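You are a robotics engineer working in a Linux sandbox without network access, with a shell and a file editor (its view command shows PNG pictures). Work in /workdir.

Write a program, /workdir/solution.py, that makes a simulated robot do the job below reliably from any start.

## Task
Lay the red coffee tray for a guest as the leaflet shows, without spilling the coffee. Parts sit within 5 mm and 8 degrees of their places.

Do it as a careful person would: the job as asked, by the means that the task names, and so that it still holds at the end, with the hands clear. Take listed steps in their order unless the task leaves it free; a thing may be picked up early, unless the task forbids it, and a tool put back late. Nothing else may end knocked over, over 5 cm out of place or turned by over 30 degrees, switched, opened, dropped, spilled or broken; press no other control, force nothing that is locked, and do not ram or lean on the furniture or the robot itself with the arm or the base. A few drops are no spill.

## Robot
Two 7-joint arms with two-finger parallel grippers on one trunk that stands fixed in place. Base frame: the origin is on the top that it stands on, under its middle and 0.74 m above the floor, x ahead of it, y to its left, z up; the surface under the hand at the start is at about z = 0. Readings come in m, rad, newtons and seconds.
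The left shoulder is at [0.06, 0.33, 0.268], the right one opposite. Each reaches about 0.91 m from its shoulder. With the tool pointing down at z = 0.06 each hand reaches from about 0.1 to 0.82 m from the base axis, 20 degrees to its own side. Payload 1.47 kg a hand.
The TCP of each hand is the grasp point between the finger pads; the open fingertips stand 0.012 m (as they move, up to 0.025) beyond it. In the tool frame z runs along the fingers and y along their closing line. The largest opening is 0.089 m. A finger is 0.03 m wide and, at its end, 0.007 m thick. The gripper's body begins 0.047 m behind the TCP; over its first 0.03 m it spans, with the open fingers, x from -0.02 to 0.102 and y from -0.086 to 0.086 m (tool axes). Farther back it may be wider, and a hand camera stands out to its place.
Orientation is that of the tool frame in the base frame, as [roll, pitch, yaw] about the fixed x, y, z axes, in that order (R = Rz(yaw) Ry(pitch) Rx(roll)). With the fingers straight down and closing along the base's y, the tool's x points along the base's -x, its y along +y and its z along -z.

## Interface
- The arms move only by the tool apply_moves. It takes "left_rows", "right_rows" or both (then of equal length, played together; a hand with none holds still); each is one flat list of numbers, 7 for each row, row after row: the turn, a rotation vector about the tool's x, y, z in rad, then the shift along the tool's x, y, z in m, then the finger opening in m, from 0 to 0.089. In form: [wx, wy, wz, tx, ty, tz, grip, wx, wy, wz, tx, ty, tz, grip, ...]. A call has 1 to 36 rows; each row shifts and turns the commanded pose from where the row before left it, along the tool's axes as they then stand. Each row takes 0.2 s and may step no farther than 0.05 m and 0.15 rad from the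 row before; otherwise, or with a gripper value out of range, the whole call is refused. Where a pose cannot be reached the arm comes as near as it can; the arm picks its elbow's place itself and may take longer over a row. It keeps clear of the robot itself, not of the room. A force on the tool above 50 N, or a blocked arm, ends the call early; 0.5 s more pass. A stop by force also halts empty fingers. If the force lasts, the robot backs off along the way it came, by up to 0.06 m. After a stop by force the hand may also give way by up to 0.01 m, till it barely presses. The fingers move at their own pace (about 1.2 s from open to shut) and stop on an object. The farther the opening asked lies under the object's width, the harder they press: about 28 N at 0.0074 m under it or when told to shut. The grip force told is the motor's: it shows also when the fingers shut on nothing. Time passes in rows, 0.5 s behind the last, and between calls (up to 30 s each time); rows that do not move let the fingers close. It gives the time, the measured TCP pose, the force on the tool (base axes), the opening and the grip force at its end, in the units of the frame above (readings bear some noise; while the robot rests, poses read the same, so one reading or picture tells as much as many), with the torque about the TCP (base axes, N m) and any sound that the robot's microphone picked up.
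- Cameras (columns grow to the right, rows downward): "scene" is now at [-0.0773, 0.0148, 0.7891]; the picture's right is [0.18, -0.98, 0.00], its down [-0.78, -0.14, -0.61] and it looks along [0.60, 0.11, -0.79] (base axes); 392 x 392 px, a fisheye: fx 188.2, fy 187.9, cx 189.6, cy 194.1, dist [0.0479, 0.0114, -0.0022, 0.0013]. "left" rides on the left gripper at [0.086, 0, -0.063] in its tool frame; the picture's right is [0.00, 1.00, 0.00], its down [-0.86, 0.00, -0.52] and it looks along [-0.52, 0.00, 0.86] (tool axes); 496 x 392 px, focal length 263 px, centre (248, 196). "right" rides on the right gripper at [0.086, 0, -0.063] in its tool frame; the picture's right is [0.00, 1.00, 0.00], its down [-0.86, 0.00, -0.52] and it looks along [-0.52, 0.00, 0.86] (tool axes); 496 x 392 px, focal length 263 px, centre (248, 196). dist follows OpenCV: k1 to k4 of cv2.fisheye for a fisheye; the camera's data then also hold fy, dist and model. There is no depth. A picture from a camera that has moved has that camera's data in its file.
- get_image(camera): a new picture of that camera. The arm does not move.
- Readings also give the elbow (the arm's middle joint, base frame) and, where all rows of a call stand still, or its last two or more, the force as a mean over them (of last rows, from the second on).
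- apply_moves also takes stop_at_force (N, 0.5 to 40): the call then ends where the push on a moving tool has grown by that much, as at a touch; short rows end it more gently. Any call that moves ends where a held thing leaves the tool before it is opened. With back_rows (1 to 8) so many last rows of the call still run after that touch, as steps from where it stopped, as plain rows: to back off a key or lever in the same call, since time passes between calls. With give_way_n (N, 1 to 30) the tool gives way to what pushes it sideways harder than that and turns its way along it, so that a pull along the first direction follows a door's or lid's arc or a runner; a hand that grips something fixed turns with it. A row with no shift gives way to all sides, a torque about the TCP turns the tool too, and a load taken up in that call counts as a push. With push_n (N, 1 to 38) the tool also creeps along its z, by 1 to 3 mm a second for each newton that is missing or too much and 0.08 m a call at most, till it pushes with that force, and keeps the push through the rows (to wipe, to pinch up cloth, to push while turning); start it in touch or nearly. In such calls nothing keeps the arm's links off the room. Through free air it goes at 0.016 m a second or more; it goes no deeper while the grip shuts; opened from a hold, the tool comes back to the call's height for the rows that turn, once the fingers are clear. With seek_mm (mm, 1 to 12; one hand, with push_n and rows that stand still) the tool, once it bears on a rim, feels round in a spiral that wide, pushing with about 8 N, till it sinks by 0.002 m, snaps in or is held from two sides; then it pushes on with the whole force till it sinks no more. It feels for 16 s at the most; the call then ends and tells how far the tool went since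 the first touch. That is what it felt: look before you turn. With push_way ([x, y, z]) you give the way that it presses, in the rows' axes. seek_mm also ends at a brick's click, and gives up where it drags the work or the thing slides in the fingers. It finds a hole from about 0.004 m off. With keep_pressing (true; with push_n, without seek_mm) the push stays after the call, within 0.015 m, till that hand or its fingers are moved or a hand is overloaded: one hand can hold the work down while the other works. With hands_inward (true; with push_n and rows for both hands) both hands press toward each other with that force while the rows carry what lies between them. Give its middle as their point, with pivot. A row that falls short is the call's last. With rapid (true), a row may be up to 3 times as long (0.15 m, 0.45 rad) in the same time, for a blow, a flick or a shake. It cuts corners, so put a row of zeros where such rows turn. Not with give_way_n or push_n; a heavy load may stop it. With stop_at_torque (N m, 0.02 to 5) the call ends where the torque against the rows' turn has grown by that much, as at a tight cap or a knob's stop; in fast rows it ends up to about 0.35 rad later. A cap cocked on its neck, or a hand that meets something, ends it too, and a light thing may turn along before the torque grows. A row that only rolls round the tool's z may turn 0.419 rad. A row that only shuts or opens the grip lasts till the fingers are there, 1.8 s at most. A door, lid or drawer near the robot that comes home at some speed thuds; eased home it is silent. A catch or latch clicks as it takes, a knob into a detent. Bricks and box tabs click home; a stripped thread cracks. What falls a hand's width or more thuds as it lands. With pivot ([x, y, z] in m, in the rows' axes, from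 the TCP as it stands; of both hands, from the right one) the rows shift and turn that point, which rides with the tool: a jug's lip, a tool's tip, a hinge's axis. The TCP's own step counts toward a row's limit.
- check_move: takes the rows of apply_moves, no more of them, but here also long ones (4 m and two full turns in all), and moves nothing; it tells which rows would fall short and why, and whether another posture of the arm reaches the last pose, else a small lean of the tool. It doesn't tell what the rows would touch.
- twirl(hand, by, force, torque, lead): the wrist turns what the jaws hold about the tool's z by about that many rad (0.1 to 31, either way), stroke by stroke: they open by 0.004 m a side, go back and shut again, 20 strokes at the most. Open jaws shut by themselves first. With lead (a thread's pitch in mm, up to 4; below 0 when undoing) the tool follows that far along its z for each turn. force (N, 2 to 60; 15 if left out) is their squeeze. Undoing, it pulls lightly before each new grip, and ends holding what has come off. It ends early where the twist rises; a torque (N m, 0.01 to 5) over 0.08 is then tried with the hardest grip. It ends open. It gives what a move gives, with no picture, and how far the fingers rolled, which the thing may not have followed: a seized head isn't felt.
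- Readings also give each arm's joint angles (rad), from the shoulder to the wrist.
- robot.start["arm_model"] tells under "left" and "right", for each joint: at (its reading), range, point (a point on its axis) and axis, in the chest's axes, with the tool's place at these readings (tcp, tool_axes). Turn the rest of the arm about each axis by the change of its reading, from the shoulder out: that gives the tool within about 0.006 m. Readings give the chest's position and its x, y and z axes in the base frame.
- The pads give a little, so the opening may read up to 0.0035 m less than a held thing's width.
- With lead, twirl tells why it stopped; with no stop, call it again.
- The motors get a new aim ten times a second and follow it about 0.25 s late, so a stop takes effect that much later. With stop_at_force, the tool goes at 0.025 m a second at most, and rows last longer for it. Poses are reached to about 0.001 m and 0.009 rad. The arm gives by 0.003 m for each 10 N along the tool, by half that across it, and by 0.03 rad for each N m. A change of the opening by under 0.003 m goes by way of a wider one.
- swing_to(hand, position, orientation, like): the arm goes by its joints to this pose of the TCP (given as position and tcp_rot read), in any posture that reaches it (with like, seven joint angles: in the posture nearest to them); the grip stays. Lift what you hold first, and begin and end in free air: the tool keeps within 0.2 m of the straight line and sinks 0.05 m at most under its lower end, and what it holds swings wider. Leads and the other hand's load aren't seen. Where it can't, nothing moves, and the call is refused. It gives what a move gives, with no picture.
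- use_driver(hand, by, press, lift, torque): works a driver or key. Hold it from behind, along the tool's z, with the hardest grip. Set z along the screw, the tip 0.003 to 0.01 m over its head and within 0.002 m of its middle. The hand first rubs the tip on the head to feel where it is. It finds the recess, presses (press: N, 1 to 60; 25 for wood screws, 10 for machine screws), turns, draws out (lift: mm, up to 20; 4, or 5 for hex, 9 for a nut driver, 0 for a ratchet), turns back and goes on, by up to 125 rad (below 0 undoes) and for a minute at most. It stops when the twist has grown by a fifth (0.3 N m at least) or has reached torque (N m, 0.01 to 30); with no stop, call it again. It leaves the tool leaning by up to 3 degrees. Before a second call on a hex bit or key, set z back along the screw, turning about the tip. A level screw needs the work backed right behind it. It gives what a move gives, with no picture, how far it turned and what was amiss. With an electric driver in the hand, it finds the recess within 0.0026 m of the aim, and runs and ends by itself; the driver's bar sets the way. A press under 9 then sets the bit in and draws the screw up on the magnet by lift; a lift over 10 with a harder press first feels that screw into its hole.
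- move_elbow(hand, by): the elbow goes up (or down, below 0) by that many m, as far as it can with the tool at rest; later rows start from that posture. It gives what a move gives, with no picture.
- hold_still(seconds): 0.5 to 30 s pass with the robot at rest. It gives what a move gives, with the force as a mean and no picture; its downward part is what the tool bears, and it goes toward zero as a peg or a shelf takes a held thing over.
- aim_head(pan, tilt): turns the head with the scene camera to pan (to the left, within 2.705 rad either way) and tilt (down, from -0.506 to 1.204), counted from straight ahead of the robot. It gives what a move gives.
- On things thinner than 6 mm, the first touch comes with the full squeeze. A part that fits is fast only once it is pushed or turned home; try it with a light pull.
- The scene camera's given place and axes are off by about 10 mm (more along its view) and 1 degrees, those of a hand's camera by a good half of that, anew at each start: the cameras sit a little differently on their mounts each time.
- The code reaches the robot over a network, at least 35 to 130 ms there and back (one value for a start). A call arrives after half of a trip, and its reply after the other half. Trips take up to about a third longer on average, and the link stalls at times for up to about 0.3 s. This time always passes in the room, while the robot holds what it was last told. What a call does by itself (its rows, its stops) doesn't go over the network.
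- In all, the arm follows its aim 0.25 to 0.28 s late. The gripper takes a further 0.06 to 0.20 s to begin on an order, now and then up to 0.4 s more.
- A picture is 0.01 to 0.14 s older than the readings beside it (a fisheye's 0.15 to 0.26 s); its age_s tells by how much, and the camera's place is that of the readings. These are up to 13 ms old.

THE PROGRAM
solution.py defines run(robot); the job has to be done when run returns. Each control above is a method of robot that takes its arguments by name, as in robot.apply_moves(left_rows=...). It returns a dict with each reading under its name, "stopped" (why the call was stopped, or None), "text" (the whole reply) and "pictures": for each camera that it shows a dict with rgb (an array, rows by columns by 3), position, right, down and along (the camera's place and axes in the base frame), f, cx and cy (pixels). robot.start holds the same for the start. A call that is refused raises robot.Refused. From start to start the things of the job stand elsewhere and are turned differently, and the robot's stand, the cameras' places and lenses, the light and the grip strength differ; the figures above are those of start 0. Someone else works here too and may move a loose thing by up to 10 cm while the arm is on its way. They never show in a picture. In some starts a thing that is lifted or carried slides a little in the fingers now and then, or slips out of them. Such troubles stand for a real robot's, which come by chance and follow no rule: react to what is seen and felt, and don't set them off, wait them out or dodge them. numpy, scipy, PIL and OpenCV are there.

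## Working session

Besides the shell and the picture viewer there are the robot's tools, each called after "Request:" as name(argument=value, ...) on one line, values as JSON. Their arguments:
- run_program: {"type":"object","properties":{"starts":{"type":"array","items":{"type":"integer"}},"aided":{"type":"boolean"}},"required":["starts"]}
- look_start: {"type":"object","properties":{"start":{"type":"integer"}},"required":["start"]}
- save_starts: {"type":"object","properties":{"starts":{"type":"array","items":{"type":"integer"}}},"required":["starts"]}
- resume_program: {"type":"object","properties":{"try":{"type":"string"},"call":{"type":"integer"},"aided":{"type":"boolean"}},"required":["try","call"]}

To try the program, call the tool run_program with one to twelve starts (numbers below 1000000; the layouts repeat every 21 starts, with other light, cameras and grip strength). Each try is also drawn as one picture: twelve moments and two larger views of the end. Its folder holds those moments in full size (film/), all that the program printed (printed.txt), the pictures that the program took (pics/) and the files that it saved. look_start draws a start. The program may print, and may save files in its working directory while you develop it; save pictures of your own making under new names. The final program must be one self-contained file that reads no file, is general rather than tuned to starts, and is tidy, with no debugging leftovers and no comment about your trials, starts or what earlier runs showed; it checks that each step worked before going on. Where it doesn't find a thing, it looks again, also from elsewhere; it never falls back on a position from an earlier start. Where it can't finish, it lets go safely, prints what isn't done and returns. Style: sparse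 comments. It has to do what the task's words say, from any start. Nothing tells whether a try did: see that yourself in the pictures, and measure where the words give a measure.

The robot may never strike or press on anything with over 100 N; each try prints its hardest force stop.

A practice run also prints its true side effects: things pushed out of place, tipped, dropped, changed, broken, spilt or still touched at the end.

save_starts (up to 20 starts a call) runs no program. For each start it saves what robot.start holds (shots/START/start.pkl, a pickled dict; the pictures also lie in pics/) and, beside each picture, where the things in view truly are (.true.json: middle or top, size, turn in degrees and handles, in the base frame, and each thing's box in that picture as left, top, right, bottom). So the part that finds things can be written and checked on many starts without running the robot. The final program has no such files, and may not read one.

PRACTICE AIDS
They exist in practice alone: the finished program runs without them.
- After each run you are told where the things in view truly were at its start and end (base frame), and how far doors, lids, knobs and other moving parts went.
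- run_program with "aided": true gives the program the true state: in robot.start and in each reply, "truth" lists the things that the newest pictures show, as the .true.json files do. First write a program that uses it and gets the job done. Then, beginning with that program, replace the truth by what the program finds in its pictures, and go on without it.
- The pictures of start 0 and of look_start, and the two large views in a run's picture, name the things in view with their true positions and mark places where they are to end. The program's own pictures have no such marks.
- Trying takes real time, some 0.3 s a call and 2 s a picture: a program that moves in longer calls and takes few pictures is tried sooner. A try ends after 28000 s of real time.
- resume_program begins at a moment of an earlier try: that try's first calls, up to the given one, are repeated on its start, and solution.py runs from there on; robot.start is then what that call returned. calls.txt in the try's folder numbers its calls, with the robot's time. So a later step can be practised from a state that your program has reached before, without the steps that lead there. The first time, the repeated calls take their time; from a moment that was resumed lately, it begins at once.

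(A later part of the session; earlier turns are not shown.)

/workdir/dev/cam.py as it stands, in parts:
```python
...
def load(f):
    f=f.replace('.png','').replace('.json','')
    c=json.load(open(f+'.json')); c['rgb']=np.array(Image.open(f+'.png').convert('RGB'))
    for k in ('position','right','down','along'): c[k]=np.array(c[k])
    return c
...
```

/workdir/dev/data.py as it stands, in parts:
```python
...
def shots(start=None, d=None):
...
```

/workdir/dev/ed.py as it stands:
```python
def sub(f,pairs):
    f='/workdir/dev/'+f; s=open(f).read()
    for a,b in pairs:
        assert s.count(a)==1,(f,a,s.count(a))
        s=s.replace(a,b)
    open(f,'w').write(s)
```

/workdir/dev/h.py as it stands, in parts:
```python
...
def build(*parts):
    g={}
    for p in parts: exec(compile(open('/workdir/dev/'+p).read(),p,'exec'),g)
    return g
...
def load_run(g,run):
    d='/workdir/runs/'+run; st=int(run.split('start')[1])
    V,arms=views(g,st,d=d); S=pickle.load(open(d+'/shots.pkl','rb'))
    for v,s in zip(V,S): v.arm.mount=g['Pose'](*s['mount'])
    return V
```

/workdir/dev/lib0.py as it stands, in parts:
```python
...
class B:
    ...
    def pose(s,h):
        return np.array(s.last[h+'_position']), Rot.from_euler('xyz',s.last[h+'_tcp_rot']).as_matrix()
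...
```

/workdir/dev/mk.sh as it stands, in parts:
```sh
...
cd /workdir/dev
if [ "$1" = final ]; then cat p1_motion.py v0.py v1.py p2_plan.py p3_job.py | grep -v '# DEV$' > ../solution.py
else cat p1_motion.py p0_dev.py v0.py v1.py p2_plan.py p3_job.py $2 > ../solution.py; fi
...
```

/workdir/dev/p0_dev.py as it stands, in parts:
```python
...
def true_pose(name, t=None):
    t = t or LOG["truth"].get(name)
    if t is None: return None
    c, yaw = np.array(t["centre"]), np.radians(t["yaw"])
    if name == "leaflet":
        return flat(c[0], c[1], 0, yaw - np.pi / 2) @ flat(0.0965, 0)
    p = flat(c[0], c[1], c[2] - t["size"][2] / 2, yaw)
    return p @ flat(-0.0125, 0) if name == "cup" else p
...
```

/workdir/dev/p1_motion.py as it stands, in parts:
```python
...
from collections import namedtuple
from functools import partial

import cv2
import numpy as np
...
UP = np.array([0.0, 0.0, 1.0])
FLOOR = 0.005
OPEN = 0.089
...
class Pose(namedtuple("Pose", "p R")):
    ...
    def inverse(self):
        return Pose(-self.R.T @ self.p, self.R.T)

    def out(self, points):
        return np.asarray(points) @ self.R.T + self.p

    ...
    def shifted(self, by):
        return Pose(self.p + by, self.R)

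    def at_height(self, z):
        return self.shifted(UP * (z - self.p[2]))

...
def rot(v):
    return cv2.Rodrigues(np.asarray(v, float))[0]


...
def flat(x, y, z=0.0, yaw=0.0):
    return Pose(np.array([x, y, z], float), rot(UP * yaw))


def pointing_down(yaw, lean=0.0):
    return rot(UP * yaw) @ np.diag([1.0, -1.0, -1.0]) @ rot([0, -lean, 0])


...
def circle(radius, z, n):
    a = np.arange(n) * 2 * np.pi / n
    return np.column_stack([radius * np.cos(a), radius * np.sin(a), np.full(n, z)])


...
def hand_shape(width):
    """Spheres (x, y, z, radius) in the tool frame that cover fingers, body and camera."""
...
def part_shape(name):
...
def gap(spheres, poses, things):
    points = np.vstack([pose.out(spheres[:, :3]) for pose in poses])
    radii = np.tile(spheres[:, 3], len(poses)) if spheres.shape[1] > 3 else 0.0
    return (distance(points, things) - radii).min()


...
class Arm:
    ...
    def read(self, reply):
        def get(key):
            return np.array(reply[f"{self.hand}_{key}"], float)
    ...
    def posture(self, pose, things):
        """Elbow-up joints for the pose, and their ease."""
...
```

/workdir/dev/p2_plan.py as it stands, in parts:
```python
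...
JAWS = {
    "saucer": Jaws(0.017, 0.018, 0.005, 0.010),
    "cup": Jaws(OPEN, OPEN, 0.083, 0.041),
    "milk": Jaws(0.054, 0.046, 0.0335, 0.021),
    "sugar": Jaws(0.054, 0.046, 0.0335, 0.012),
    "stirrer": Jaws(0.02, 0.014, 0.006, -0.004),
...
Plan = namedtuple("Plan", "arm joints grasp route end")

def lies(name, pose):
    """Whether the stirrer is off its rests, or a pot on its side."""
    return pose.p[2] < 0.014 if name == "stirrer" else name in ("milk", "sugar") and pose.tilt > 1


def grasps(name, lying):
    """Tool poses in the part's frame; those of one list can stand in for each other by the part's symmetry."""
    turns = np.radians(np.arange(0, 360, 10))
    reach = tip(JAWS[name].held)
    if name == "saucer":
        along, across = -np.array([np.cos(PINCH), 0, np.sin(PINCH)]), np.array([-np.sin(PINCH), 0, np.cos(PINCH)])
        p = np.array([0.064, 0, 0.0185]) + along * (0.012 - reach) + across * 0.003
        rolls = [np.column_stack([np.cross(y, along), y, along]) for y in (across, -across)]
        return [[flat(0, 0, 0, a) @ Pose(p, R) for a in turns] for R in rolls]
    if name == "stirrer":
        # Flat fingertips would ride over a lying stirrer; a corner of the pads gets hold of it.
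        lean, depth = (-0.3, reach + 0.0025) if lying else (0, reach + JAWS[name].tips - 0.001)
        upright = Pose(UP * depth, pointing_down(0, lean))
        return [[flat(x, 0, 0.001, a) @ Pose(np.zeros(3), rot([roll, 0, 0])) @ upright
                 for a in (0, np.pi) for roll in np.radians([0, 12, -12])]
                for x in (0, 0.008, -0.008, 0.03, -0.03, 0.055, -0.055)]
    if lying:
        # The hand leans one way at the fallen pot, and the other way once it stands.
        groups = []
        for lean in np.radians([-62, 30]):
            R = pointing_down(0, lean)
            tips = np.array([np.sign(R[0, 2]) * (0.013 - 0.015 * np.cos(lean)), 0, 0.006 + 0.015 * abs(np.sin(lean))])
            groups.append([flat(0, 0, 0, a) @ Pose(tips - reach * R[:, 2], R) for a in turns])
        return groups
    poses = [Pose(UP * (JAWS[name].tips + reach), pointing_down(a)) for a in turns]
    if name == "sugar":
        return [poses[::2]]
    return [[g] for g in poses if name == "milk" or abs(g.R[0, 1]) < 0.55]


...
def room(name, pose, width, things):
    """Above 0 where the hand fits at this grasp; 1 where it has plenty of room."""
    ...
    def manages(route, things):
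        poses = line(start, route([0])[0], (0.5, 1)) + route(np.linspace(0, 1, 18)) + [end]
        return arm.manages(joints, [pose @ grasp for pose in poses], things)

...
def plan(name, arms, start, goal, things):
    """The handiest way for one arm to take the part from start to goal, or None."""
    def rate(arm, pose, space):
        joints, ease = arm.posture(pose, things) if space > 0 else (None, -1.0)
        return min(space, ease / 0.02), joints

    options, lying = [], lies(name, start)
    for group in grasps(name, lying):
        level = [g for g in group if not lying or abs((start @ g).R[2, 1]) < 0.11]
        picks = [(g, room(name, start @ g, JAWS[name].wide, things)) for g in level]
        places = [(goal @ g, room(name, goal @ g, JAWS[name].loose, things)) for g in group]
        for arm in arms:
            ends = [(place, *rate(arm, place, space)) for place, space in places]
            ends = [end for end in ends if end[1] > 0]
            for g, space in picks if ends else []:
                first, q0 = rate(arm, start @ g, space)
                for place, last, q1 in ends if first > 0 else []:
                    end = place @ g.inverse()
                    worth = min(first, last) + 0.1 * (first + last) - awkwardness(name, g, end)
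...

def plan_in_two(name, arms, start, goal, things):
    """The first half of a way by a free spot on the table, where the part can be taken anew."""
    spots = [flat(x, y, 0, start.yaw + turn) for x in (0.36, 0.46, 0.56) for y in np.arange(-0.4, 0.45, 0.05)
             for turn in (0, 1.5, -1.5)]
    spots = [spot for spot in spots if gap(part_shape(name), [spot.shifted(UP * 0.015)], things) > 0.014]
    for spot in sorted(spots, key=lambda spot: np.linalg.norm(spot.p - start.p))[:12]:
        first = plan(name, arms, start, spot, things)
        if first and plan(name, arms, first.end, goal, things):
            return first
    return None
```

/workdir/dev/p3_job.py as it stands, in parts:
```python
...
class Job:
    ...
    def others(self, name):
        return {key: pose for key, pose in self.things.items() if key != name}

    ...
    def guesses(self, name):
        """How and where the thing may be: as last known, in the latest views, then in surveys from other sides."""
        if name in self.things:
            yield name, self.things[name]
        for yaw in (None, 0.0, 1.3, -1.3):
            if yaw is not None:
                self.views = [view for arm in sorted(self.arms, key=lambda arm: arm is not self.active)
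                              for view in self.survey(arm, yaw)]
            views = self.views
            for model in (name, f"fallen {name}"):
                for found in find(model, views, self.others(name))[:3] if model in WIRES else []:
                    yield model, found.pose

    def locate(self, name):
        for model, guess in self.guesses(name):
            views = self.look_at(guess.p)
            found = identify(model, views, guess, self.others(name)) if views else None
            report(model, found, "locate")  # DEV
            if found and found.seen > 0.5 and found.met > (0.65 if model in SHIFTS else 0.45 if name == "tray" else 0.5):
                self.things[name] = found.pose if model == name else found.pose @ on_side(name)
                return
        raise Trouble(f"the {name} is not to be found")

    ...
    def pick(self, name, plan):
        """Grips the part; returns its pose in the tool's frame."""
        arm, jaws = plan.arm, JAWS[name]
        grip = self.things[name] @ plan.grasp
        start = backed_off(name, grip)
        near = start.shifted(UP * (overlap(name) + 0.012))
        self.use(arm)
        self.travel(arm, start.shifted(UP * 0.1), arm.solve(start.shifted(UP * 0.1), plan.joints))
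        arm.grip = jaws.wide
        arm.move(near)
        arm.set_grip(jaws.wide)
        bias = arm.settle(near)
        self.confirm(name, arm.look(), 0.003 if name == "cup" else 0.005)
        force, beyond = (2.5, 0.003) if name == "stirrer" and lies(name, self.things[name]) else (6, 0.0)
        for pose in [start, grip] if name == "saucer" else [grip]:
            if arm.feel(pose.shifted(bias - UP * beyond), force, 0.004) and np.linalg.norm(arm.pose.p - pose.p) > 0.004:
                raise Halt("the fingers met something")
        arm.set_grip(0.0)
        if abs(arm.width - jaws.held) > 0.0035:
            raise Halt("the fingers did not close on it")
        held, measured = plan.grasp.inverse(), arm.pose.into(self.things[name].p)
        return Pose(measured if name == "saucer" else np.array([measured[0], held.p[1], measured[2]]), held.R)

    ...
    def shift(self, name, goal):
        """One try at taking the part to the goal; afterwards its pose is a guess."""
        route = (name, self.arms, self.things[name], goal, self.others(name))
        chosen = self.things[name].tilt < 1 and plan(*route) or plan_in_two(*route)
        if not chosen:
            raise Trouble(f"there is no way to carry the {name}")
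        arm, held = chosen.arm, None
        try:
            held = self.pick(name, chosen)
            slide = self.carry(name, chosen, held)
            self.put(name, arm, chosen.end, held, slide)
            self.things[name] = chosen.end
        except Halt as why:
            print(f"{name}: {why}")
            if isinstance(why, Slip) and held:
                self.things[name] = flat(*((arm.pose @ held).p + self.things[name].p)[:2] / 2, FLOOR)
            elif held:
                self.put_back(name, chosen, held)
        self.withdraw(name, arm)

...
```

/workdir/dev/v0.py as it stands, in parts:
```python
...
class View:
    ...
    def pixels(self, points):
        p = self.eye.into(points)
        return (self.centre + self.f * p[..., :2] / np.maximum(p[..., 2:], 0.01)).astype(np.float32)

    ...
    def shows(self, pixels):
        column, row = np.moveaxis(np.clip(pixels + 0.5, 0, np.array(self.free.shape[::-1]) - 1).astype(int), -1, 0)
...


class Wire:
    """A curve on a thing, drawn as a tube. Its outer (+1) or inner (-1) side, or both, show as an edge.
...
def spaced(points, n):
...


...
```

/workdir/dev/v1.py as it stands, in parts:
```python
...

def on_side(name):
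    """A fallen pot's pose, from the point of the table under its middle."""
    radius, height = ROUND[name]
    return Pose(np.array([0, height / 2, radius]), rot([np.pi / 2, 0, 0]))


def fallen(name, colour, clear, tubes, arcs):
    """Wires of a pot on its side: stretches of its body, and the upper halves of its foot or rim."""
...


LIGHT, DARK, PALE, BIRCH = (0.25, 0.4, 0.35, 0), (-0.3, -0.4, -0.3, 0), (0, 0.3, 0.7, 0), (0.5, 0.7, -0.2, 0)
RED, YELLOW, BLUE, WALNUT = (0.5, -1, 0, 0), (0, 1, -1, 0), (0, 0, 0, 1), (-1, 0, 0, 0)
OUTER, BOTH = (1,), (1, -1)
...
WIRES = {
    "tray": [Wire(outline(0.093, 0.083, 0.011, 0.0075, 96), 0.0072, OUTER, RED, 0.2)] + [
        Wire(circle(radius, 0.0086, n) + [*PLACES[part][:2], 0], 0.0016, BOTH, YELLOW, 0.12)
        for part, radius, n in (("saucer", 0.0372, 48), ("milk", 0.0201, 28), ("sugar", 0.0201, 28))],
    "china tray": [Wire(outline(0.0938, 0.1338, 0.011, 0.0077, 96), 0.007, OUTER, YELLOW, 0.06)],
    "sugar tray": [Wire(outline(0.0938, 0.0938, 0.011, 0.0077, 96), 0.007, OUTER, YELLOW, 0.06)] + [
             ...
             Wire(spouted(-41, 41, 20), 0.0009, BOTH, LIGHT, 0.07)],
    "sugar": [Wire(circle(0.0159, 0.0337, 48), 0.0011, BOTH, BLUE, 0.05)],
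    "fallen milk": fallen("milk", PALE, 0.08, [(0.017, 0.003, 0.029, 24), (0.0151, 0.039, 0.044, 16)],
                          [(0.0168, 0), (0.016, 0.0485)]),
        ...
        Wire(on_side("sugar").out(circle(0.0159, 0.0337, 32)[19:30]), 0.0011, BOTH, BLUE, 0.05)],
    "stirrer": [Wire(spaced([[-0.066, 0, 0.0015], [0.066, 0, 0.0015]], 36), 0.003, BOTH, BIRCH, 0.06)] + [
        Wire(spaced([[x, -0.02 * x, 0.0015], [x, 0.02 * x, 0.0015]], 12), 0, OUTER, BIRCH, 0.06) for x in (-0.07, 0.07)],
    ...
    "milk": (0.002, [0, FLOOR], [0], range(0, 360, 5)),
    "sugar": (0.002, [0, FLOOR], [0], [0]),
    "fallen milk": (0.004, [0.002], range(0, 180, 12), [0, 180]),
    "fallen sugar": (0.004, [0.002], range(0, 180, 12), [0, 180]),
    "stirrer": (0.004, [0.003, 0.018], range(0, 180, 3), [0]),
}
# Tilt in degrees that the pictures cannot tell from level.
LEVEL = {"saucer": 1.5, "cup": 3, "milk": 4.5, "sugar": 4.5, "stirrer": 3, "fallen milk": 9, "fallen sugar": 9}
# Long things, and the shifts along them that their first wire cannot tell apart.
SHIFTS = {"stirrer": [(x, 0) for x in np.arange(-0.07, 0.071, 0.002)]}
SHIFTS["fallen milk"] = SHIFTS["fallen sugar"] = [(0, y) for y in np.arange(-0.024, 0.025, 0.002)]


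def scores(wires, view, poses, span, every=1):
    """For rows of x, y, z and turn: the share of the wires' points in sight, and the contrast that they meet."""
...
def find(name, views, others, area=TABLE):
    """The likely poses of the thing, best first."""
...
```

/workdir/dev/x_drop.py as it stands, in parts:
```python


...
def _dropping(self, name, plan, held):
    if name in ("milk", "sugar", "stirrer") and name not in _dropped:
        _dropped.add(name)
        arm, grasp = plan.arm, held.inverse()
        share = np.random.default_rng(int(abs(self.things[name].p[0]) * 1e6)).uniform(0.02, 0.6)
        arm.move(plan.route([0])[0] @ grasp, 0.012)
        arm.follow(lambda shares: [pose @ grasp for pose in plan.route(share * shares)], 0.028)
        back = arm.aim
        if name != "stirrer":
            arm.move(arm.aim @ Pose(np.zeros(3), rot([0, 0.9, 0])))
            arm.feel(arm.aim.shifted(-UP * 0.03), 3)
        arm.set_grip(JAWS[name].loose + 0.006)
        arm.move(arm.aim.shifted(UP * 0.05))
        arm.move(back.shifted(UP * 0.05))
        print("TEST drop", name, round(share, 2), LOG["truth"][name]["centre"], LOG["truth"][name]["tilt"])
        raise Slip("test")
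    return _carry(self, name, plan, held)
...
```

```bash
cd /workdir && ls shots | tr '\n' ' '; cat dev/data.py; cat > /tmp/t5.py <<'E'
import sys,time,pickle,glob,re,types; sys.path.insert(0,'/workdir/dev')
from h import *
g=build('p1_motion.py','p0_dev.py','v0.py','v1.py','p2_plan.py'); globals().update({k:v for k,v in g.items() if not k.startswith('__')})
def world(run):
    d='/workdir/runs/'+run; st=int(run.split('start')[1])
    S=pickle.load(open(d+'/shots.pkl','rb')); L=open(d+'/log.txt').read()
    things={n:true_pose(n,t) for n,t in S[-1]['truth'].items()}
    wall=float(re.findall(r'again wall p\[\s*\S+\s+(\S+)',L)[0]); things['wall']=flat(0,wall)
    robot=types.SimpleNamespace(start=pickle.load(open(f'/workdir/shots/{st%21 if st%21<20 else 0}/start.pkl','rb')))
    arms=[Arm(robot,h) for h in ('left','right')]
    arms[0].bound=max(-0.47,wall+0.15)+0.2
    for a in arms: a.joints=np.array(re.findall(r' '+a.hand[0]+r' .*? q\[(.*?)\]',L)[-1].split(),float)
    return things,arms,L
if __name__=='__main__':
  for run in sorted(glob.glob('/workdir/runs/029*')):
    things,arms,L=world(run.split('/')[-1])
    m=re.findall(r'locate fallen (\w+) p\[(.*?)\] yaw (\S+)',L)[-1]; name=m[0]
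    start=flat(*np.array(m[1].split(),float),np.radians(float(m[2])))@on_side(name); del things[name]
    print(run[-2:],name,start.p,'mouth',start.R[:,2].round(1))
    for G in grasps(name,True):
        for p in G:
            q=start@p
            if abs(q.R[2,1])<0.11 and q.R[2,2]<0: print('   room',round(room(name,q,0.054,things),2),[round(a.posture(q,things)[1],3) for a in arms])
E
python3 /tmp/t5.py
```

```text
0 1 10 11 12 13 14 15 16 17 18 19 2 2100 2101 2102 2103 2105 2114 3 4 5 6 7 8 9 import glob, pickle, os, sys, numpy as np
sys.path.insert(0, '/workdir/dev')
from cam import load, mont
RUNS = {int(d.split('start')[1]): d for d in sorted(glob.glob('/workdir/runs/01[012]_start*'))}
def shots(start=None, d=None):
    d = d or RUNS[start]
    S = pickle.load(open(d + '/shots.pkl', 'rb'))
    F = sorted(f for f in glob.glob(d + '/pics/*.png') if not os.path.basename(f).startswith('000'))
    assert len(F) == len(S), (len(F), len(S))
    for s, f in zip(S, F):
        s['pic'] = load(f); s['file'] = f
    return S
44 milk [0.274  0.1745 0.0158] mouth [0. 1. 0.]
   room -0.8 [np.float64(-0.0), np.float64(0.016)]
   room -1.01 [np.float64(0.011), -1.0]
53 milk [0.6314 0.1453 0.0172] mouth [-1.  -0.1  0. ]
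   room 0.59 [np.float64(0.013), np.float64(0.026)]
   room -0.4 [np.float64(0.025), np.float64(0.034)]
55 milk [0.3377 0.0237 0.0163] mouth [-0.8 -0.6  0. ]
   room -1.0 [np.float64(0.041), np.float64(-0.001)]
   room -5.44 [np.float64(-0.043), np.float64(-0.02)]
56 milk [ 0.3371 -0.2266  0.0158] mouth [ 0.7 -0.7  0. ]
   room 0.35 [-1.0, np.float64(0.035)]
   room 0.19 [-1.0, np.float64(-0.005)]
60 sugar [0.4952 0.1575 0.0223] mouth [-1.   0.1  0. ]
   room -0.21 [np.float64(0.0), np.float64(0.042)]
   room -0.88 [np.float64(0.002), np.float64(0.019)]
61 sugar [0.4685 0.2915 0.0202] mouth [0.7 0.8 0. ]
   room 0.39 [np.float64(0.055), -1.0]
   room 0.26 [np.float64(-0.0), -1.0]
```

```bash
cd /workdir/dev && cat > /tmp/t1.py <<'E'
import sys; sys.path.insert(0,'/workdir/dev')
from h import *
g=build('p1_motion.py','p0_dev.py','v0.py','v1.py')
ims=[]
for run in ('029_start60','029_start61'):
    V=load_run(g,run); n=0
    c=np.array(V[-1].info['sugar']['centre'])
    for i,v in enumerate(V):
        if v.info.get('sugar',{}).get('tilt',0)<60: continue
        px=v.pixels(c[None])
        if not v.shows(px)[0] or n>=10: continue
        n+=1
        im=cv2.resize(cv2.getRectSubPix(v.raw,(80,80),tuple(map(float,px[0]))),(240,240),interpolation=cv2.INTER_CUBIC)
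        cv2.putText(im,f"{run[-2:]} {i}",(3,15),0,0.5,(255,255,0),1); ims.append(im)
while len(ims)%5: ims.append(0*ims[0])
cv2.imwrite('/workdir/dev/v.png',np.vstack([np.hstack(ims[i:i+5]) for i in range(0,min(len(ims),20),5)])[...,::-1])
E
python3 /tmp/t1.py
```

```text
(no output)
```

View /workdir/dev/v.png

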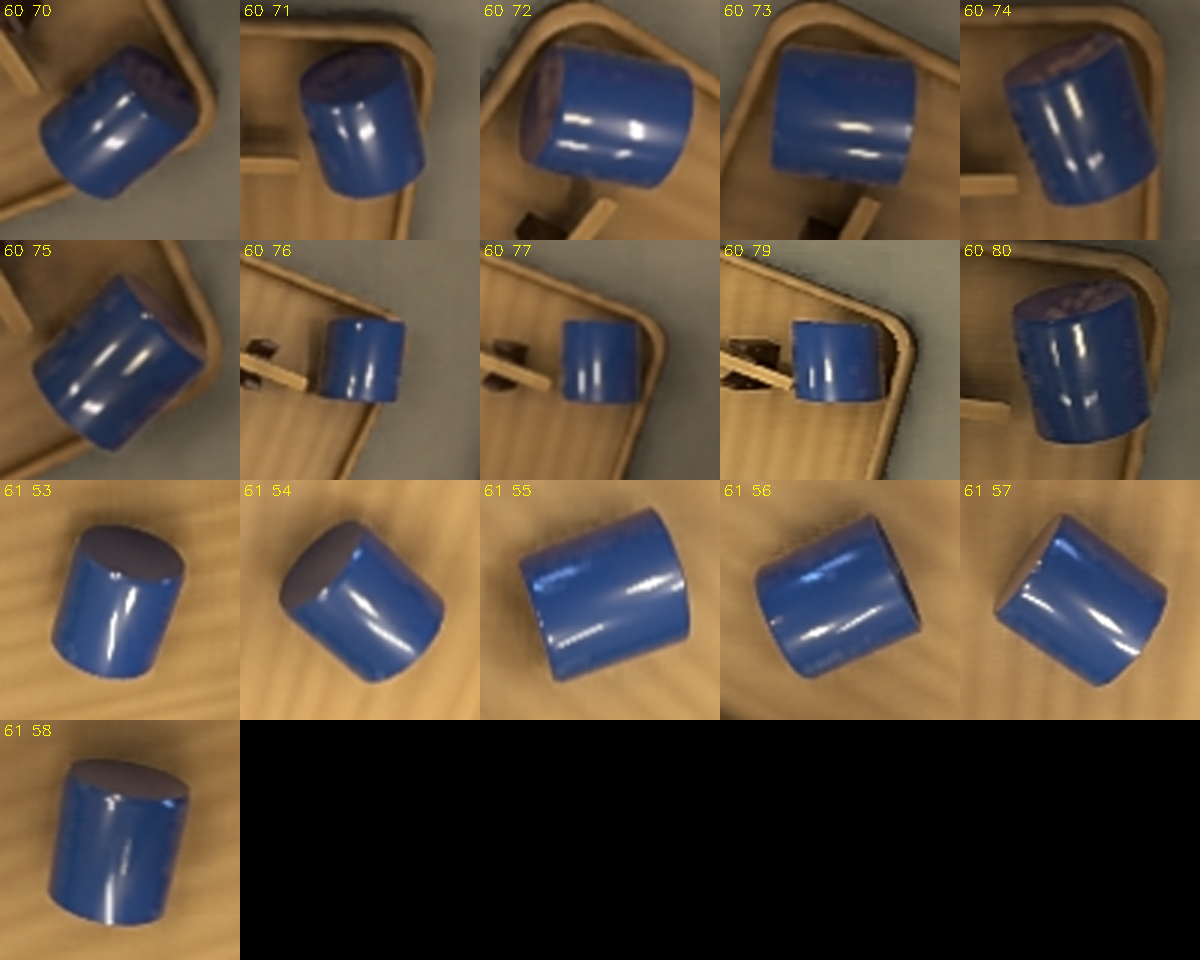

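```bash
cd /workdir/dev && python3 - <<'E'
from ed import sub
import re
s=open('v1.py').read()
a=s.index('def on_side(name):'); b=s.index('LIGHT, DARK, PALE, BIRCH =')
s=s[:a]+'''# The fallen milk pot's pose, from the point under its middle.
ON_SIDE = Pose(np.array([0, 0.024, 0.017]), rot([np.pi / 2, 0, 0]))
'''+s[b:]
a=s.index('    "fallen milk": fallen('); b=s.index('    "stirrer": [Wire(spaced(')
s=s[:a]+s[b:]
open('v1.py','w').write(s)
sub('v1.py', [
('''    "sugar": [Wire(circle(0.0159''','''    "fallen milk": [Wire(ON_SIDE.out(points), radius, sides, PALE, 0.08) for points, radius, sides in (
        (spaced([0.003 * UP, 0.029 * UP], 24), 0.017, BOTH), (spaced([0.039 * UP, 0.044 * UP], 16), 0.0151, BOTH),
        (circle(0.0168, 0, 32)[2:15], 0, OUTER), (circle(0.016, 0.0485, 32)[14:1:-1], 0, OUTER))],
    "sugar": [Wire(circle(0.0159'''),
('''    "fallen milk": (0.004, [0.002], range(0, 180, 12), [0, 180]),
    "fallen sugar": (0.004, [0.002], range(0, 180, 12), [0, 180]),
''',''),
('''    "sugar": (0.002, [0, FLOOR]''','''    "fallen milk": (0.004, [0.002], range(0, 180, 12), [0, 180]),
    "sugar": (0.002, [0, FLOOR]'''),
('"milk": 4.5, "sugar": 4.5, "stirrer": 3, "fallen milk": 9, "fallen sugar": 9}','"milk": 4.5, "fallen milk": 9, "sugar": 4.5, "stirrer": 3}'),
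('''SHIFTS = {"stirrer": [(x, 0) for x in np.arange(-0.07, 0.071, 0.002)]}
SHIFTS["fallen milk"] = SHIFTS["fallen sugar"] = [(0, y) for y in np.arange(-0.024, 0.025, 0.002)]
''','''SHIFTS = {
    "fallen milk": [(0, y) for y in np.arange(-0.024, 0.025, 0.002)],
    "stirrer": [(x, 0) for x in np.arange(-0.07, 0.071, 0.002)],
}
'''),
])
s=open('p2_plan.py').read()
a=s.index('    if lying:\n        # The hand leans'); b=s.index('    poses = [Pose(UP * (JAWS[name].tips + reach)')
s=s[:a]+s[b:]
a=s.index('def plan_in_two(')
s=s[:a]+'''def free_spots(name, start, things, turns):
    """Poses on the bare table, nearest first."""
    spots = [flat(x, y, 0, start.yaw + turn) for x in (0.36, 0.46, 0.56) for y in np.arange(-0.4, 0.45, 0.05)
             for turn in turns]
    spots = [spot for spot in spots if gap(part_shape(name), [spot.shifted(UP * 0.015)], things) > 0.014]
    return sorted(spots, key=lambda spot: np.linalg.norm(spot.p - start.p))


def plan_in_two(name, arms, start, goal, things):
    """The first half of a way by a free spot on the table, where the part can be taken anew."""
    for spot in free_spots(name, start, things, (0, 1.5, -1.5))[:12]:
        first = plan(name, arms, start, spot, things)
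        if first and plan(name, arms, first.end, goal, things):
            return first
    return None


def plan_righting(name, arms, start, things):
    """Takes the fallen pot from above and turns it up on a free spot, so far that it tips onto its foot."""
    above = Pose(np.array([0, 0.0174, 0.021]), pointing_down(-np.pi / 2, -np.pi / 2))
    leaning = Pose(UP * 0.0064, rot([np.radians(22), 0, 0]))
    places = [spot @ leaning @ above for spot in free_spots(name, start, things, np.radians(range(0, 360, 30)))]
    places = [place for place in places if room(name, place, JAWS[name].loose, things) > 0.5]
    for grasp, arm in product([flat(0, 0, 0, roll) @ above for roll in (0, 0.3, -0.3)], arms):
        joints, ease = arm.posture(start @ grasp, things)
        for place in places if ease > 0 and room(name, start @ grasp, JAWS[name].wide, things) > 0 else []:
            end = place @ grasp.inverse()
            route = partial(line, start.at_height(0.1), end.at_height(0.1))
            poses = [pose @ grasp for pose in route(np.linspace(0, 1, 18))]
            if arm.manages(joints, poses + [place], things) and gap(hand_shape(OPEN), poses, things) > 0.015:
                return Plan(arm, joints, grasp, route, end)
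    return None
'''
open('p2_plan.py','w').write(s)
sub('p2_plan.py', [
('''def lies(name, pose):
    """Whether the stirrer is off its rests, or a pot on its side."""
    return pose.p[2] < 0.014 if name == "stirrer" else name in ("milk", "sugar") and pose.tilt > 1
''','''def off_rests(name, pose):
    return name == "stirrer" and pose.p[2] < 0.014
'''),
('lies(name, start)','off_rests(name, start)'),
('''        level = [g for g in group if not lying or abs((start @ g).R[2, 1]) < 0.11]
        picks = [(g, room(name, start @ g, JAWS[name].wide, things)) for g in level]
''','''        picks = [(g, room(name, start @ g, JAWS[name].wide, things)) for g in group if not lying or abs(g.R[2, 1]) < 0.1]
'''),
])
sub('p1_motion.py',[('from functools import partial\n','from functools import partial\nfrom itertools import product\n')])
sub('p3_job.py', [
('''            for model in (name, f"fallen {name}"):
                for found in find(model, views, self.others(name))[:3] if model in WIRES else []:
''','''            for model in (name, "fallen milk") if name == "milk" else (name,):
                for found in find(model, views, self.others(name))[:3]:
'''),
('found.pose @ on_side(name)','found.pose @ ON_SIDE'),
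('if name == "stirrer" and lies(name, self.things[name]) else','if off_rests(name, self.things[name]) else'),
('''        route = (name, self.arms, self.things[name], goal, self.others(name))
        chosen = self.things[name].tilt < 1 and plan(*route) or plan_in_two(*route)
''','''        start, things = self.things[name], self.others(name)
        if name == "milk" and start.tilt > 1:
            chosen = plan_righting(name, self.arms, start, things)
        else:
            chosen = plan(name, self.arms, start, goal, things) or plan_in_two(name, self.arms, start, goal, things)
'''),
('''((arm.pose @ held).p + self.things[name].p)[:2] / 2''','''((arm.pose @ held).p + start.p)[:2] / 2'''),
])
E
sed -i 's/if name != "stirrer":/if name == "milk":/' x_drop.py && ./mk.sh dev x_drop.py
cat > /tmp/t6.py <<'E'
import sys; sys.path.insert(0,'/tmp')
from t5 import *
for run in sorted(glob.glob('/workdir/runs/029*')):
    things,arms,L=world(run.split('/')[-1])
    m=re.findall(r'locate fallen (\w+) p\[(.*?)\] yaw (\S+)',L)[-1]; name=m[0]
    start=flat(*np.array(m[1].split(),float),np.radians(float(m[2])))@ON_SIDE; del things[name]
    t=time.time(); p=plan_righting('milk',arms,start,things)
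    print(run[-2:],name,start.p,'mouth',start.R[:,2].round(1),round(time.time()-t,1),p and (p.arm.hand,p.joints.round(1),p.end.p,(p.end@p.grasp).R[:,2].round(1),p.grasp.p))
E
python3 /tmp/t6.py
```

```text
1273 ../solution.py
44 milk [0.274  0.1745 0.0158] mouth [0. 1. 0.] 0.3 None
53 milk [0.6314 0.1453 0.0172] mouth [-1.  -0.1  0. ] 0.3 ('left', array([ 0.4,  0.6, -0. ,  1.8,  0. ,  0.8, -2.7]), array([0.46  , 0.2   , 0.0064]), array([ 0.1, -0.9, -0.4]), array([0.    , 0.0174, 0.021 ]))
55 milk [0.3377 0.0237 0.0163] mouth [-0.8 -0.6  0. ] 0.3 ('left', array([ 0.9,  0.2, -0. ,  2.5,  0. ,  0.5, -1.6]), array([ 0.36  , -0.    ,  0.0064]), array([-0.4, -0.8, -0.4]), array([0.    , 0.0174, 0.021 ]))
56 milk [ 0.3371 -0.2266  0.0158] mouth [ 0.7 -0.7  0. ] 0.5 ('left', array([ 1.1,  0.8,  0. ,  1.4, -0. ,  0.9,  0.4]), array([ 0.56  , -0.2   ,  0.0064]), array([-0.2, -0.9, -0.4]), array([0.    , 0.0174, 0.021 ]))
60 sugar [0.5022 0.1572 0.0223] mouth [-1.   0.1  0. ] 0.3 None
61 sugar [0.464  0.2862 0.0202] mouth [0.7 0.8 0. ] 0.3 ('left', array([ 0.6,  0.2, -0.5,  2.4,  0.2,  0.5,  0.8]), array([0.36  , 0.35  , 0.0064]), array([-0.7,  0.6, -0.4]), array([0.    , 0.0174, 0.021 ]))
```

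Request:
run_program(starts=[55,56,60,53,54,52], aided=true)

```text
start 55: the program ran to its end; ended at 373 s after 255 calls; force stops 0; side effects: none; picture: runs/030_start55/film.png
truly, at the start (base frame, m): coffee tray middle [0.484, -0.061, 0.013], turned -131.0 degrees; guest saucer middle [0.568, -0.361, 0.016], turned -126.0 degrees; guest cup middle [0.387, -0.417, 0.039], turned -96.0 degrees; little milk pot middle [0.441, 0.207, 0.029], turned 161.0 degrees; little sugar pot middle [0.62, 0.181, 0.017], turned 66.0 degrees; birch stirrer middle [0.478, 0.267, 0.02], turned 94.0 degrees; sugar tray middle [0.423, 0.263, 0.013], turned 94.0 degrees; coffee service leaflet middle [0.193, -0.016, 0.133], turned 92.0 degrees; china tray middle [0.469, -0.389, 0.006], turned 76.0 degrees
truly, at the end (base frame, m): coffee tray middle [0.484, -0.061, 0.013], turned -131.0 degrees; guest saucer middle [0.517, -0.051, 0.015], turned -80.0 degrees; guest cup middle [0.504, -0.053, 0.044], turned -170.0 degrees; little milk pot middle [0.314, 0.063, 0.017], turned 115.0 degrees; little sugar pot middle [0.62, 0.181, 0.017], turned 66.0 degrees; birch stirrer middle [0.478, 0.267, 0.02], turned 94.0 degrees; china tray middle [0.469, -0.389, 0.006], turned 76.0 degrees; sugar tray middle [0.423, 0.263, 0.013], turned 94.0 degrees; mooncake middle [0.398, 0.778, 0.017], turned -90.0 degrees
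saucer: stopped in row 10 (right hand): the held thing left the tool; the commanded pose is now the measured one
saucer: stopped in row 1 (right hand): the held thing left the tool; the commanded pose is now the measured one
TEST drop milk 0.36 [0.314, 0.063, 0.017] 90
milk: test
Stopped: there is no way to carry the milk
Not laid: milk, sugar, stirrer.

start 56: the program ran to its end; ended at 889 s after 672 calls; force stops 0; side effects: none; picture: runs/030_start56/film.png
truly, at the start (base frame, m): coffee tray middle [0.407, -0.055, 0.013], turned 179.0 degrees; guest saucer middle [0.565, -0.302, 0.015], turned 49.0 degrees; guest cup middle [0.393, -0.329, 0.039], turned 102.0 degrees; little milk pot middle [0.611, -0.116, 0.024], turned 41.0 degrees; little sugar pot middle [0.556, 0.056, 0.017], turned 110.0 degrees; birch stirrer middle [0.582, 0.205, 0.02], turned 92.0 degrees; sugar tray middle [0.527, 0.203, 0.013], turned 92.0 degrees; china tray middle [0.493, -0.352, 0.006], turned 98.0 degrees; coffee service leaflet middle [0.167, -0.025, 0.133], turned 89.0 degrees
truly, at the end (base frame, m): coffee tray middle [0.407, -0.055, 0.013], turned 179.0 degrees; guest saucer middle [0.435, -0.073, 0.015], turned -83.0 degrees; guest cup middle [0.428, -0.065, 0.044], turned 139.0 degrees; little milk pot middle [0.338, -0.108, 0.029], turned 177.0 degrees; little sugar pot middle [0.338, -0.042, 0.022], turned 79.0 degrees; birch stirrer middle [0.391, 0.012, 0.02], turned -1.0 degrees; china tray middle [0.493, -0.352, 0.006], turned 98.0 degrees; sugar tray middle [0.527, 0.203, 0.013], turned 92.0 degrees; mooncake middle [0.398, 0.728, 0.017], turned -90.0 degrees; mooncake middle [0.314, 0.728, 0.017], turned -67.0 degrees
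TEST drop milk 0.44 [0.477, -0.21, 0.017] 90
milk: test
TEST drop sugar 0.53 [0.383, 0.138, 0.017] 0
sugar: test
sugar: the sugar does not seem to be where it was
TEST drop stirrer 0.05 [0.581, 0.2, 0.02] 0
stirrer: test
Stopped: the stirrer will not sit in its place
Not laid: stirrer.

start 60: the program ran to its end; ended at 773 s after 543 calls; force stops 0; side effects: none; picture: runs/030_start60/film.png
truly, at the start (base frame, m): coffee tray middle [0.45, -0.013, 0.013], turned 166.0 degrees; guest saucer middle [0.583, -0.273, 0.016], turned -71.0 degrees; guest cup middle [0.373, -0.266, 0.039], turned 146.0 degrees; little milk pot middle [0.468, 0.463, 0.024], turned -123.0 degrees; little sugar pot middle [0.605, 0.179, 0.017], turned 2.0 degrees; birch stirrer middle [0.489, 0.237, 0.02], turned 69.0 degrees; china tray middle [0.491, -0.255, 0.006], turned 85.0 degrees; coffee service leaflet middle [0.185, -0.04, 0.133], turned 89.0 degrees; sugar tray middle [0.438, 0.257, 0.013], turned 69.0 degrees
truly, at the end (base frame, m): coffee tray middle [0.451, -0.014, 0.013], turned 166.0 degrees; guest saucer middle [0.473, -0.04, 0.015], turned -55.0 degrees; guest cup middle [0.466, -0.029, 0.045], turned 126.0 degrees; little milk pot middle [0.372, -0.052, 0.029], turned 167.0 degrees; little sugar pot middle [0.387, 0.014, 0.022], turned -35.0 degrees; birch stirrer middle [0.454, 0.048, 0.014], turned 13.0 degrees; china tray middle [0.492, -0.254, 0.006], turned 85.0 degrees; sugar tray middle [0.438, 0.257, 0.013], turned 69.0 degrees
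cup: stopped in row 5 (right hand): the held thing left the tool; the commanded pose is now the measured one
TEST drop milk 0.33 [0.442, 0.298, 0.022] 90
milk: test
TEST drop sugar 0.09 [0.575, 0.178, 0.017] 0
sugar: test
sugar: the sugar does not seem to be where it was
TEST drop stirrer 0.18 [0.553, 0.193, 0.001] 0
stirrer: test
stirrer: stopped in row 18 (right hand): the held thing left the tool; the commanded pose is now the measured one
Stopped: the stirrer is not to be found
Not laid: stirrer.

start 53: the program ran to its end; ended at 831 s after 594 calls; force stops 0; side effects: none; picture: runs/030_start53/film.png
truly, at the start (base frame, m): coffee tray middle [0.525, -0.036, 0.013], turned 89.0 degrees; guest saucer middle [0.557, -0.322, 0.015], turned 136.0 degrees; guest cup middle [0.378, -0.309, 0.039], turned 91.0 degrees; little milk pot middle [0.608, 0.218, 0.024], turned -27.0 degrees; little sugar pot middle [0.545, 0.168, 0.017], turned -160.0 degrees; birch stirrer middle [0.505, 0.35, 0.02], turned 81.0 degrees; china tray middle [0.484, -0.282, 0.006], turned 81.0 degrees; coffee service leaflet middle [0.177, -0.006, 0.133], turned 85.0 degrees; sugar tray middle [0.451, 0.358, 0.013], turned 81.0 degrees
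truly, at the end (base frame, m): coffee tray middle [0.525, -0.036, 0.013], turned 89.0 degrees; guest saucer middle [0.506, -0.064, 0.015], turned 164.0 degrees; guest cup middle [0.515, -0.055, 0.044], turned 49.0 degrees; little milk pot middle [0.471, 0.033, 0.029], turned 89.0 degrees; little sugar pot middle [0.538, 0.032, 0.022], turned -146.0 degrees; birch stirrer middle [0.592, -0.022, 0.02], turned -91.0 degrees; sugar tray middle [0.451, 0.358, 0.013], turned 81.0 degrees; china tray middle [0.484, -0.282, 0.006], turned 81.0 degrees
TEST drop milk 0.49 [0.587, 0.094, 0.017] 90
milk: test
TEST drop sugar 0.6 [0.542, 0.085, 0.017] 0
sugar: test
TEST drop stirrer 0.51 [0.526, 0.154, 0.001] 0
stirrer: test
stirrer: the stirrer does not seem to be where it was
Stopped: the stirrer will not sit in its place
Not laid: stirrer.

start 54: the program ran to its end; ended at 680 s after 482 calls; force stops 0; side effects: none; picture: runs/030_start54/film.png
truly, at the start (base frame, m): coffee tray middle [0.445, -0.016, 0.013], turned 165.0 degrees; guest saucer middle [0.526, -0.293, 0.015], turned 76.0 degrees; guest cup middle [0.392, -0.251, 0.039], turned 76.0 degrees; little milk pot middle [0.504, 0.418, 0.029], turned -57.0 degrees; little sugar pot middle [0.571, 0.185, 0.017], turned 20.0 degrees; birch stirrer middle [0.541, 0.341, 0.02], turned 67.0 degrees; china tray middle [0.466, -0.278, 0.006], turned 76.0 degrees; coffee service leaflet middle [0.18, 0.063, 0.133], turned 90.0 degrees; sugar tray middle [0.49, 0.362, 0.013], turned 67.0 degrees
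truly, at the end (base frame, m): coffee tray middle [0.445, -0.016, 0.013], turned 165.0 degrees; guest saucer middle [0.467, -0.041, 0.015], turned 110.0 degrees; guest cup middle [0.46, -0.031, 0.044], turned 124.0 degrees; little milk pot middle [0.365, -0.053, 0.029], turned 165.0 degrees; little sugar pot middle [0.381, 0.013, 0.022], turned -20.0 degrees; birch stirrer middle [0.439, 0.092, 0.001], turned -12.0 degrees; sugar tray middle [0.49, 0.362, 0.013], turned 67.0 degrees; china tray middle [0.466, -0.278, 0.006], turned 76.0 degrees
TEST drop milk 0.16 [0.479, 0.343, 0.022] 90
milk: test
milk: stopped in row 11 (left hand): the held thing left the tool; the commanded pose is now the measured one
TEST drop sugar 0.16 [0.523, 0.178, 0.017] 0
sugar: test
TEST drop stirrer 0.51 [0.413, 0.198, 0.001] 0
stirrer: test
stirrer: stopped in row 8 (right hand): the held thing left the tool; the commanded pose is now the measured one
Stopped: there is no way to carry the stirrer
Not laid: stirrer.

start 52: the program ran to its end; ended at 847 s after 593 calls; force stops 0; side effects: none; picture: runs/030_start52/film.png
truly, at the start (base frame, m): coffee tray middle [0.45, -0.134, 0.013], turned 3.0 degrees; guest saucer middle [0.536, -0.377, 0.015], turned 113.0 degrees; guest cup middle [0.358, -0.367, 0.039], turned 67.0 degrees; little milk pot middle [0.591, 0.082, 0.024], turned 164.0 degrees; little sugar pot middle [0.371, 0.196, 0.022], turned 119.0 degrees; birch stirrer middle [0.497, 0.16, 0.02], turned 84.0 degrees; china tray middle [0.453, -0.403, 0.006], turned 89.0 degrees; sugar tray middle [0.442, 0.165, 0.013], turned 84.0 degrees; coffee service leaflet middle [0.202, -0.039, 0.133], turned 88.0 degrees
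truly, at the end (base frame, m): coffee tray middle [0.45, -0.134, 0.013], turned 3.0 degrees; guest saucer middle [0.422, -0.117, 0.015], turned 166.0 degrees; guest cup middle [0.432, -0.125, 0.045], turned -36.0 degrees; little milk pot middle [0.514, -0.075, 0.029], turned 3.0 degrees; little sugar pot middle [0.518, -0.142, 0.022], turned 99.0 degrees; birch stirrer middle [0.438, -0.2, 0.02], turned -177.0 degrees; china tray middle [0.453, -0.403, 0.006], turned 89.0 degrees; mooncake middle [0.398, 0.728, 0.017], turned -90.0 degrees; mooncake middle [0.314, 0.728, 0.017], turned -67.0 degrees; sugar tray middle [0.442, 0.165, 0.013], turned 84.0 degrees
TEST drop milk 0.02 [0.592, 0.078, 0.017] 90
milk: test
milk: the milk does not seem to be where it was
TEST drop sugar 0.03 [0.389, 0.192, 0.022] 0
sugar: test
TEST drop stirrer 0.28 [0.563, 0.048, 0.001] 180
stirrer: test
Stopped: there is no way to carry the stirrer
Not laid: stirrer.
```

```bash
cd /workdir/dev && python3 - <<'E'
from ed import sub
sub('p2_plan.py', [
('flat(x, 0, 0.001, a) @ Pose(np.zeros(3), rot([roll, 0, 0])) @ upright','flat(0, 0, 0, a) @ Pose(np.array([x, 0, 0.001]), rot([roll, 0, 0])) @ upright'),
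])
E
cd ..; for r in 030_start60 030_start54; do echo == $r; grep -B9 -A2 "left the tool" runs/$r/log.txt | tail -12 | sed 's/  */ /g;s/play<//;s/q\[[^]]*\]//' | cut -c1-190; grep "plan stirrer\|locate stirrer" runs/$r/log.txt | sed 's/  */ /g'| cut -c1-150 | tail -9; done
```

```text
== 030_start60
 579.6 r follow<move p[0.5553 0.2008 0.1293] e[0.2 0.5 0.6]  F[-0.1 0.2 0.6] w0.0887 g0.0 ([0.553, 0.193, 0.001], 76.0, 0) 
 581.0 r follow<move p[0.5547 0.1997 0.0477] e[-0.4 -0.6 -0. ]  F[ 0. 0.6 -0.1] w0.0201 g0.0 ([0.553, 0.193, 0.001], 76.0, 0) 
 581.8 r set_grip<pick p[0.5549 0.1998 0.0482] e[-0.2 -0.5 0.5]  F[-0.4 -1.5 0.5] w0.0201 g0.0 ([0.553, 0.193, 0.001], 76.0, 0) 
 582.9 r look<pick<shift p[0.555 0.1998 0.0482] e[-0.1 -0.5 0.5]  F[ 0.2 -0.1 -0.4] w0.0201 g0.0 ([0.553, 0.193, 0.001], 76.0, 0) 
 picture 92 stirrer pick<shift<lay
 still stirrer p[ 0.5533 0.1923 -0.0002] yaw 75.4 tilt 0.0 seen 1.00 met 1.00 err [ 0.3 -0.7 -0.2] -0.6 true tilt 0
 585.2 r feel<pick p[0.5555 0.2003 0.0287] e[0.4 0. 3. ]  F[ 0.5 0.7 -0.6] w0.0201 g0.1 ([0.553, 0.193, 0.001], 76.0, 0) stopped in row 7 (right hand): the force on the tool changed by as mu
 586.4 r set_grip<pick p[0.5554 0.2002 0.0287] e[-0.1 -0.1 0. ]  F[-0.3 0. 0.5] w0.0056 g27.5 ([0.554, 0.193, 0.001], 75.0, 1) 
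 588.2 r follow<move p[0.5557 0.2001 0.0711] e[ 0.6 -0.2 -0. ]  F[ 0.2 -0.2 -0.2] w0.0056 g26.9 ([0.554, 0.192, 0.044], 75.0, 1) 
 592.5 r follow<carry p[0.4595 0.0536 0.071 ] e[ 0.7 0.9 -0.1]  F[-0.5 -0.1 -0.2] w0.0001 g23.4 ([0.454, 0.048, 0.014], 13.0, 89) stopped in row 18 (right hand): the held thing left the tool
 593.7 r set_grip<withdraw p[0.4594 0.0536 0.0709] e[-0.1 0. -0.1]  F[-0.9 -0.9 0.3] w0.008 g0.1 ([0.454, 0.048, 0.014], 13.0, 89) 
 595.1 r follow<move p[0.459 0.0538 0.0917] e[-0.5 0.2 -0.3]  F[0.3 0.6 0. ] w0.008 g0.1 ([0.454, 0.048, 0.014], 13.0, 89) 
plan stirrer right 64 0.65 [-1.562 0. 0.043] [ 0.77 0.96 0.03 1.27 0.2 0.67 -0.68] [0.008 0. 0.028]
 locate stirrer p[0.5412 0.1318 0.0051] yaw -2.8 tilt 0.0 seen 0.77 met 0.00 err [87.2 83.8 -7.9] -15.8 true tilt 89
 locate stirrer p[0.4539 0.0476 0.0081] yaw 15.2 tilt 5.6 seen 0.75 met 0.40 err [-0.1 -0.4 -4.9] 2.2 true tilt 89
 locate stirrer p[0.4398 0.0468 0.0149] yaw 13.0 tilt 0.0 seen 1.00 met 0.44 err [-14.2 -1.2 1.9] 0.0 true tilt 89
 locate stirrer p[ 0.4108 -0.084 0.0174] yaw 162.1 tilt 8.2 seen 1.00 met 0.48 err [ -43.2 -132. 4.4] -30.9 true tilt 89
 locate stirrer p[ 0.3565 -0.0695 0.0082] yaw 161.9 tilt 0.0 seen 1.00 met 0.15 err [ -97.5 -117.5 -4.8] -31.1 true tilt 89
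 locate stirrer p[0.3912 0.2196 0.0041] yaw 161.0 tilt 4.7 seen 1.00 met 0.37 err [-62.8 171.6 -8.9] -32.0 true tilt 89
 locate stirrer p[ 0.462 -0.1524 0.0085] yaw 174.7 tilt 0.0 seen 1.00 met 0.63 err [ 8. -200.4 -4.5] -18.3 true tilt 89
 locate stirrer p[0.3961 0.2315 0.0174] yaw 163.7 tilt 5.6 seen 1.00 met 0.36 err [-57.9 183.5 4.4] -29.3 true tilt 89
== 030_start54
 632.5 r set_grip<pick p[0.4189 0.2011 0.0465] e[-0.8 -0.2 -1.4]  F[ 0.6 0.1 -0.2] w0.02 g0.0 ([0.413, 0.198, 0.001], 25.0, 0) 
 633.4 r settle<pick p[0.4198 0.202 0.0486] e[-0.5 0.5 -0.4]  F[0.2 0.3 1.1] w0.02 g0.1 ([0.413, 0.198, 0.001], 25.0, 0) 
 634.2 r settle<pick p[0.4199 0.2015 0.0483] e[-0.3 0.5 -0.3]  F[-0.5 0.4 0. ] w0.02 g0.1 ([0.413, 0.198, 0.001], 25.0, 0) 
 635.4 r look<pick<shift p[0.4197 0.2016 0.048 ] e[-0.5 0.6 -0.6]  F[ 0.1 -0.8 -0.5] w0.02 g0.2 ([0.413, 0.198, 0.001], 25.0, 0) 
 picture 93 stirrer pick<shift<lay
 still stirrer p[0.4122 0.1978 0.0007] yaw 25.3 tilt 0.0 seen 0.77 met 1.00 err [-0.8 -0.2 0.7] 0.3 true tilt 0
 637.9 r feel<pick p[0.4197 0.2012 0.0285] e[-0.5 0.2 1.9]  F[-0.2 0.3 0.7] w0.02 g0.1 ([0.413, 0.198, 0.001], 25.0, 0) stopped in row 7 (right hand): the force on the tool changed by as muc
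 639.3 r set_grip<pick p[0.4197 0.2012 0.0285] e[0. 0. 0.]  F[ 0.8 -0.5 0.4] w0.0056 g26.9 ([0.413, 0.198, 0.001], 25.0, 0) 
 641.1 r follow<move p[0.4202 0.1999 0.0705] e[ 0.5 -1.4 -0.3]  F[-0.3 -0.5 -0.3] w0.0056 g27.0 ([0.413, 0.197, 0.043], 25.0, 1) 
 643.3 r follow<carry p[0.4503 0.0758 0.0698] e[-3.6 25.7 -1. ]  F[-0.3 -1. 0.3] w0.0002 g22.5 ([0.439, 0.092, 0.001], -12.0, 180) stopped in row 8 (right hand): the held thing left the tool
 644.7 r set_grip<withdraw p[0.4493 0.0769 0.0695] e[-1. 1.1 -0.3]  F[ 1.4 0.2 -0.1] w0.0079 g0.0 ([0.439, 0.092, 0.001], -12.0, 180) 
 646.1 r follow<move p[0.4483 0.0779 0.0905] e[-2. 2.1 -0.3]  F[-0.2 0.7 -0.3] w0.0079 g0.2 ([0.439, 0.092, 0.001], -12.0, 180) 
 locate stirrer p[0.541 0.341 0.0193] yaw 67.6 tilt 0.0 seen 0.93 met 0.94 err [-0. -0. 0.3] 0.6 true tilt 0
plan stirrer left 36 1.1 [-1.44 -0.2 0.043] [ 0.6 0.35 -0.6 2.34 0.73 0.4 0.57] [0. 0.004 0.02 ]
 locate stirrer p[0.4815 0.28 0.0047] yaw -12.4 tilt 0.0 seen 0.80 met 0.17 err [68.5 82. 4.7] -37.4 true tilt 0
 locate stirrer p[0.4124 0.1979 0.0007] yaw 25.3 tilt 0.0 seen 1.00 met 0.99 err [-0.6 -0.1 0.7] 0.3 true tilt 0
plan stirrer right 76 0.77 [-0.701 0. 0.043] [ 1.04 0.69 -0.05 1.75 -0.29 0.47 0.82] [0.008 0. 0.028]
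 locate stirrer p[0.3497 0.1374 0.0043] yaw 0.1 tilt 0.0 seen 1.00 met 0.14 err [-89.3 45.4 4.3] 12.1 true tilt 180
 locate stirrer p[0.4382 0.0924 0.0007] yaw 167.7 tilt 0.0 seen 1.00 met 1.00 err [-0.8 0.4 0.7] -0.3 true tilt 180
```

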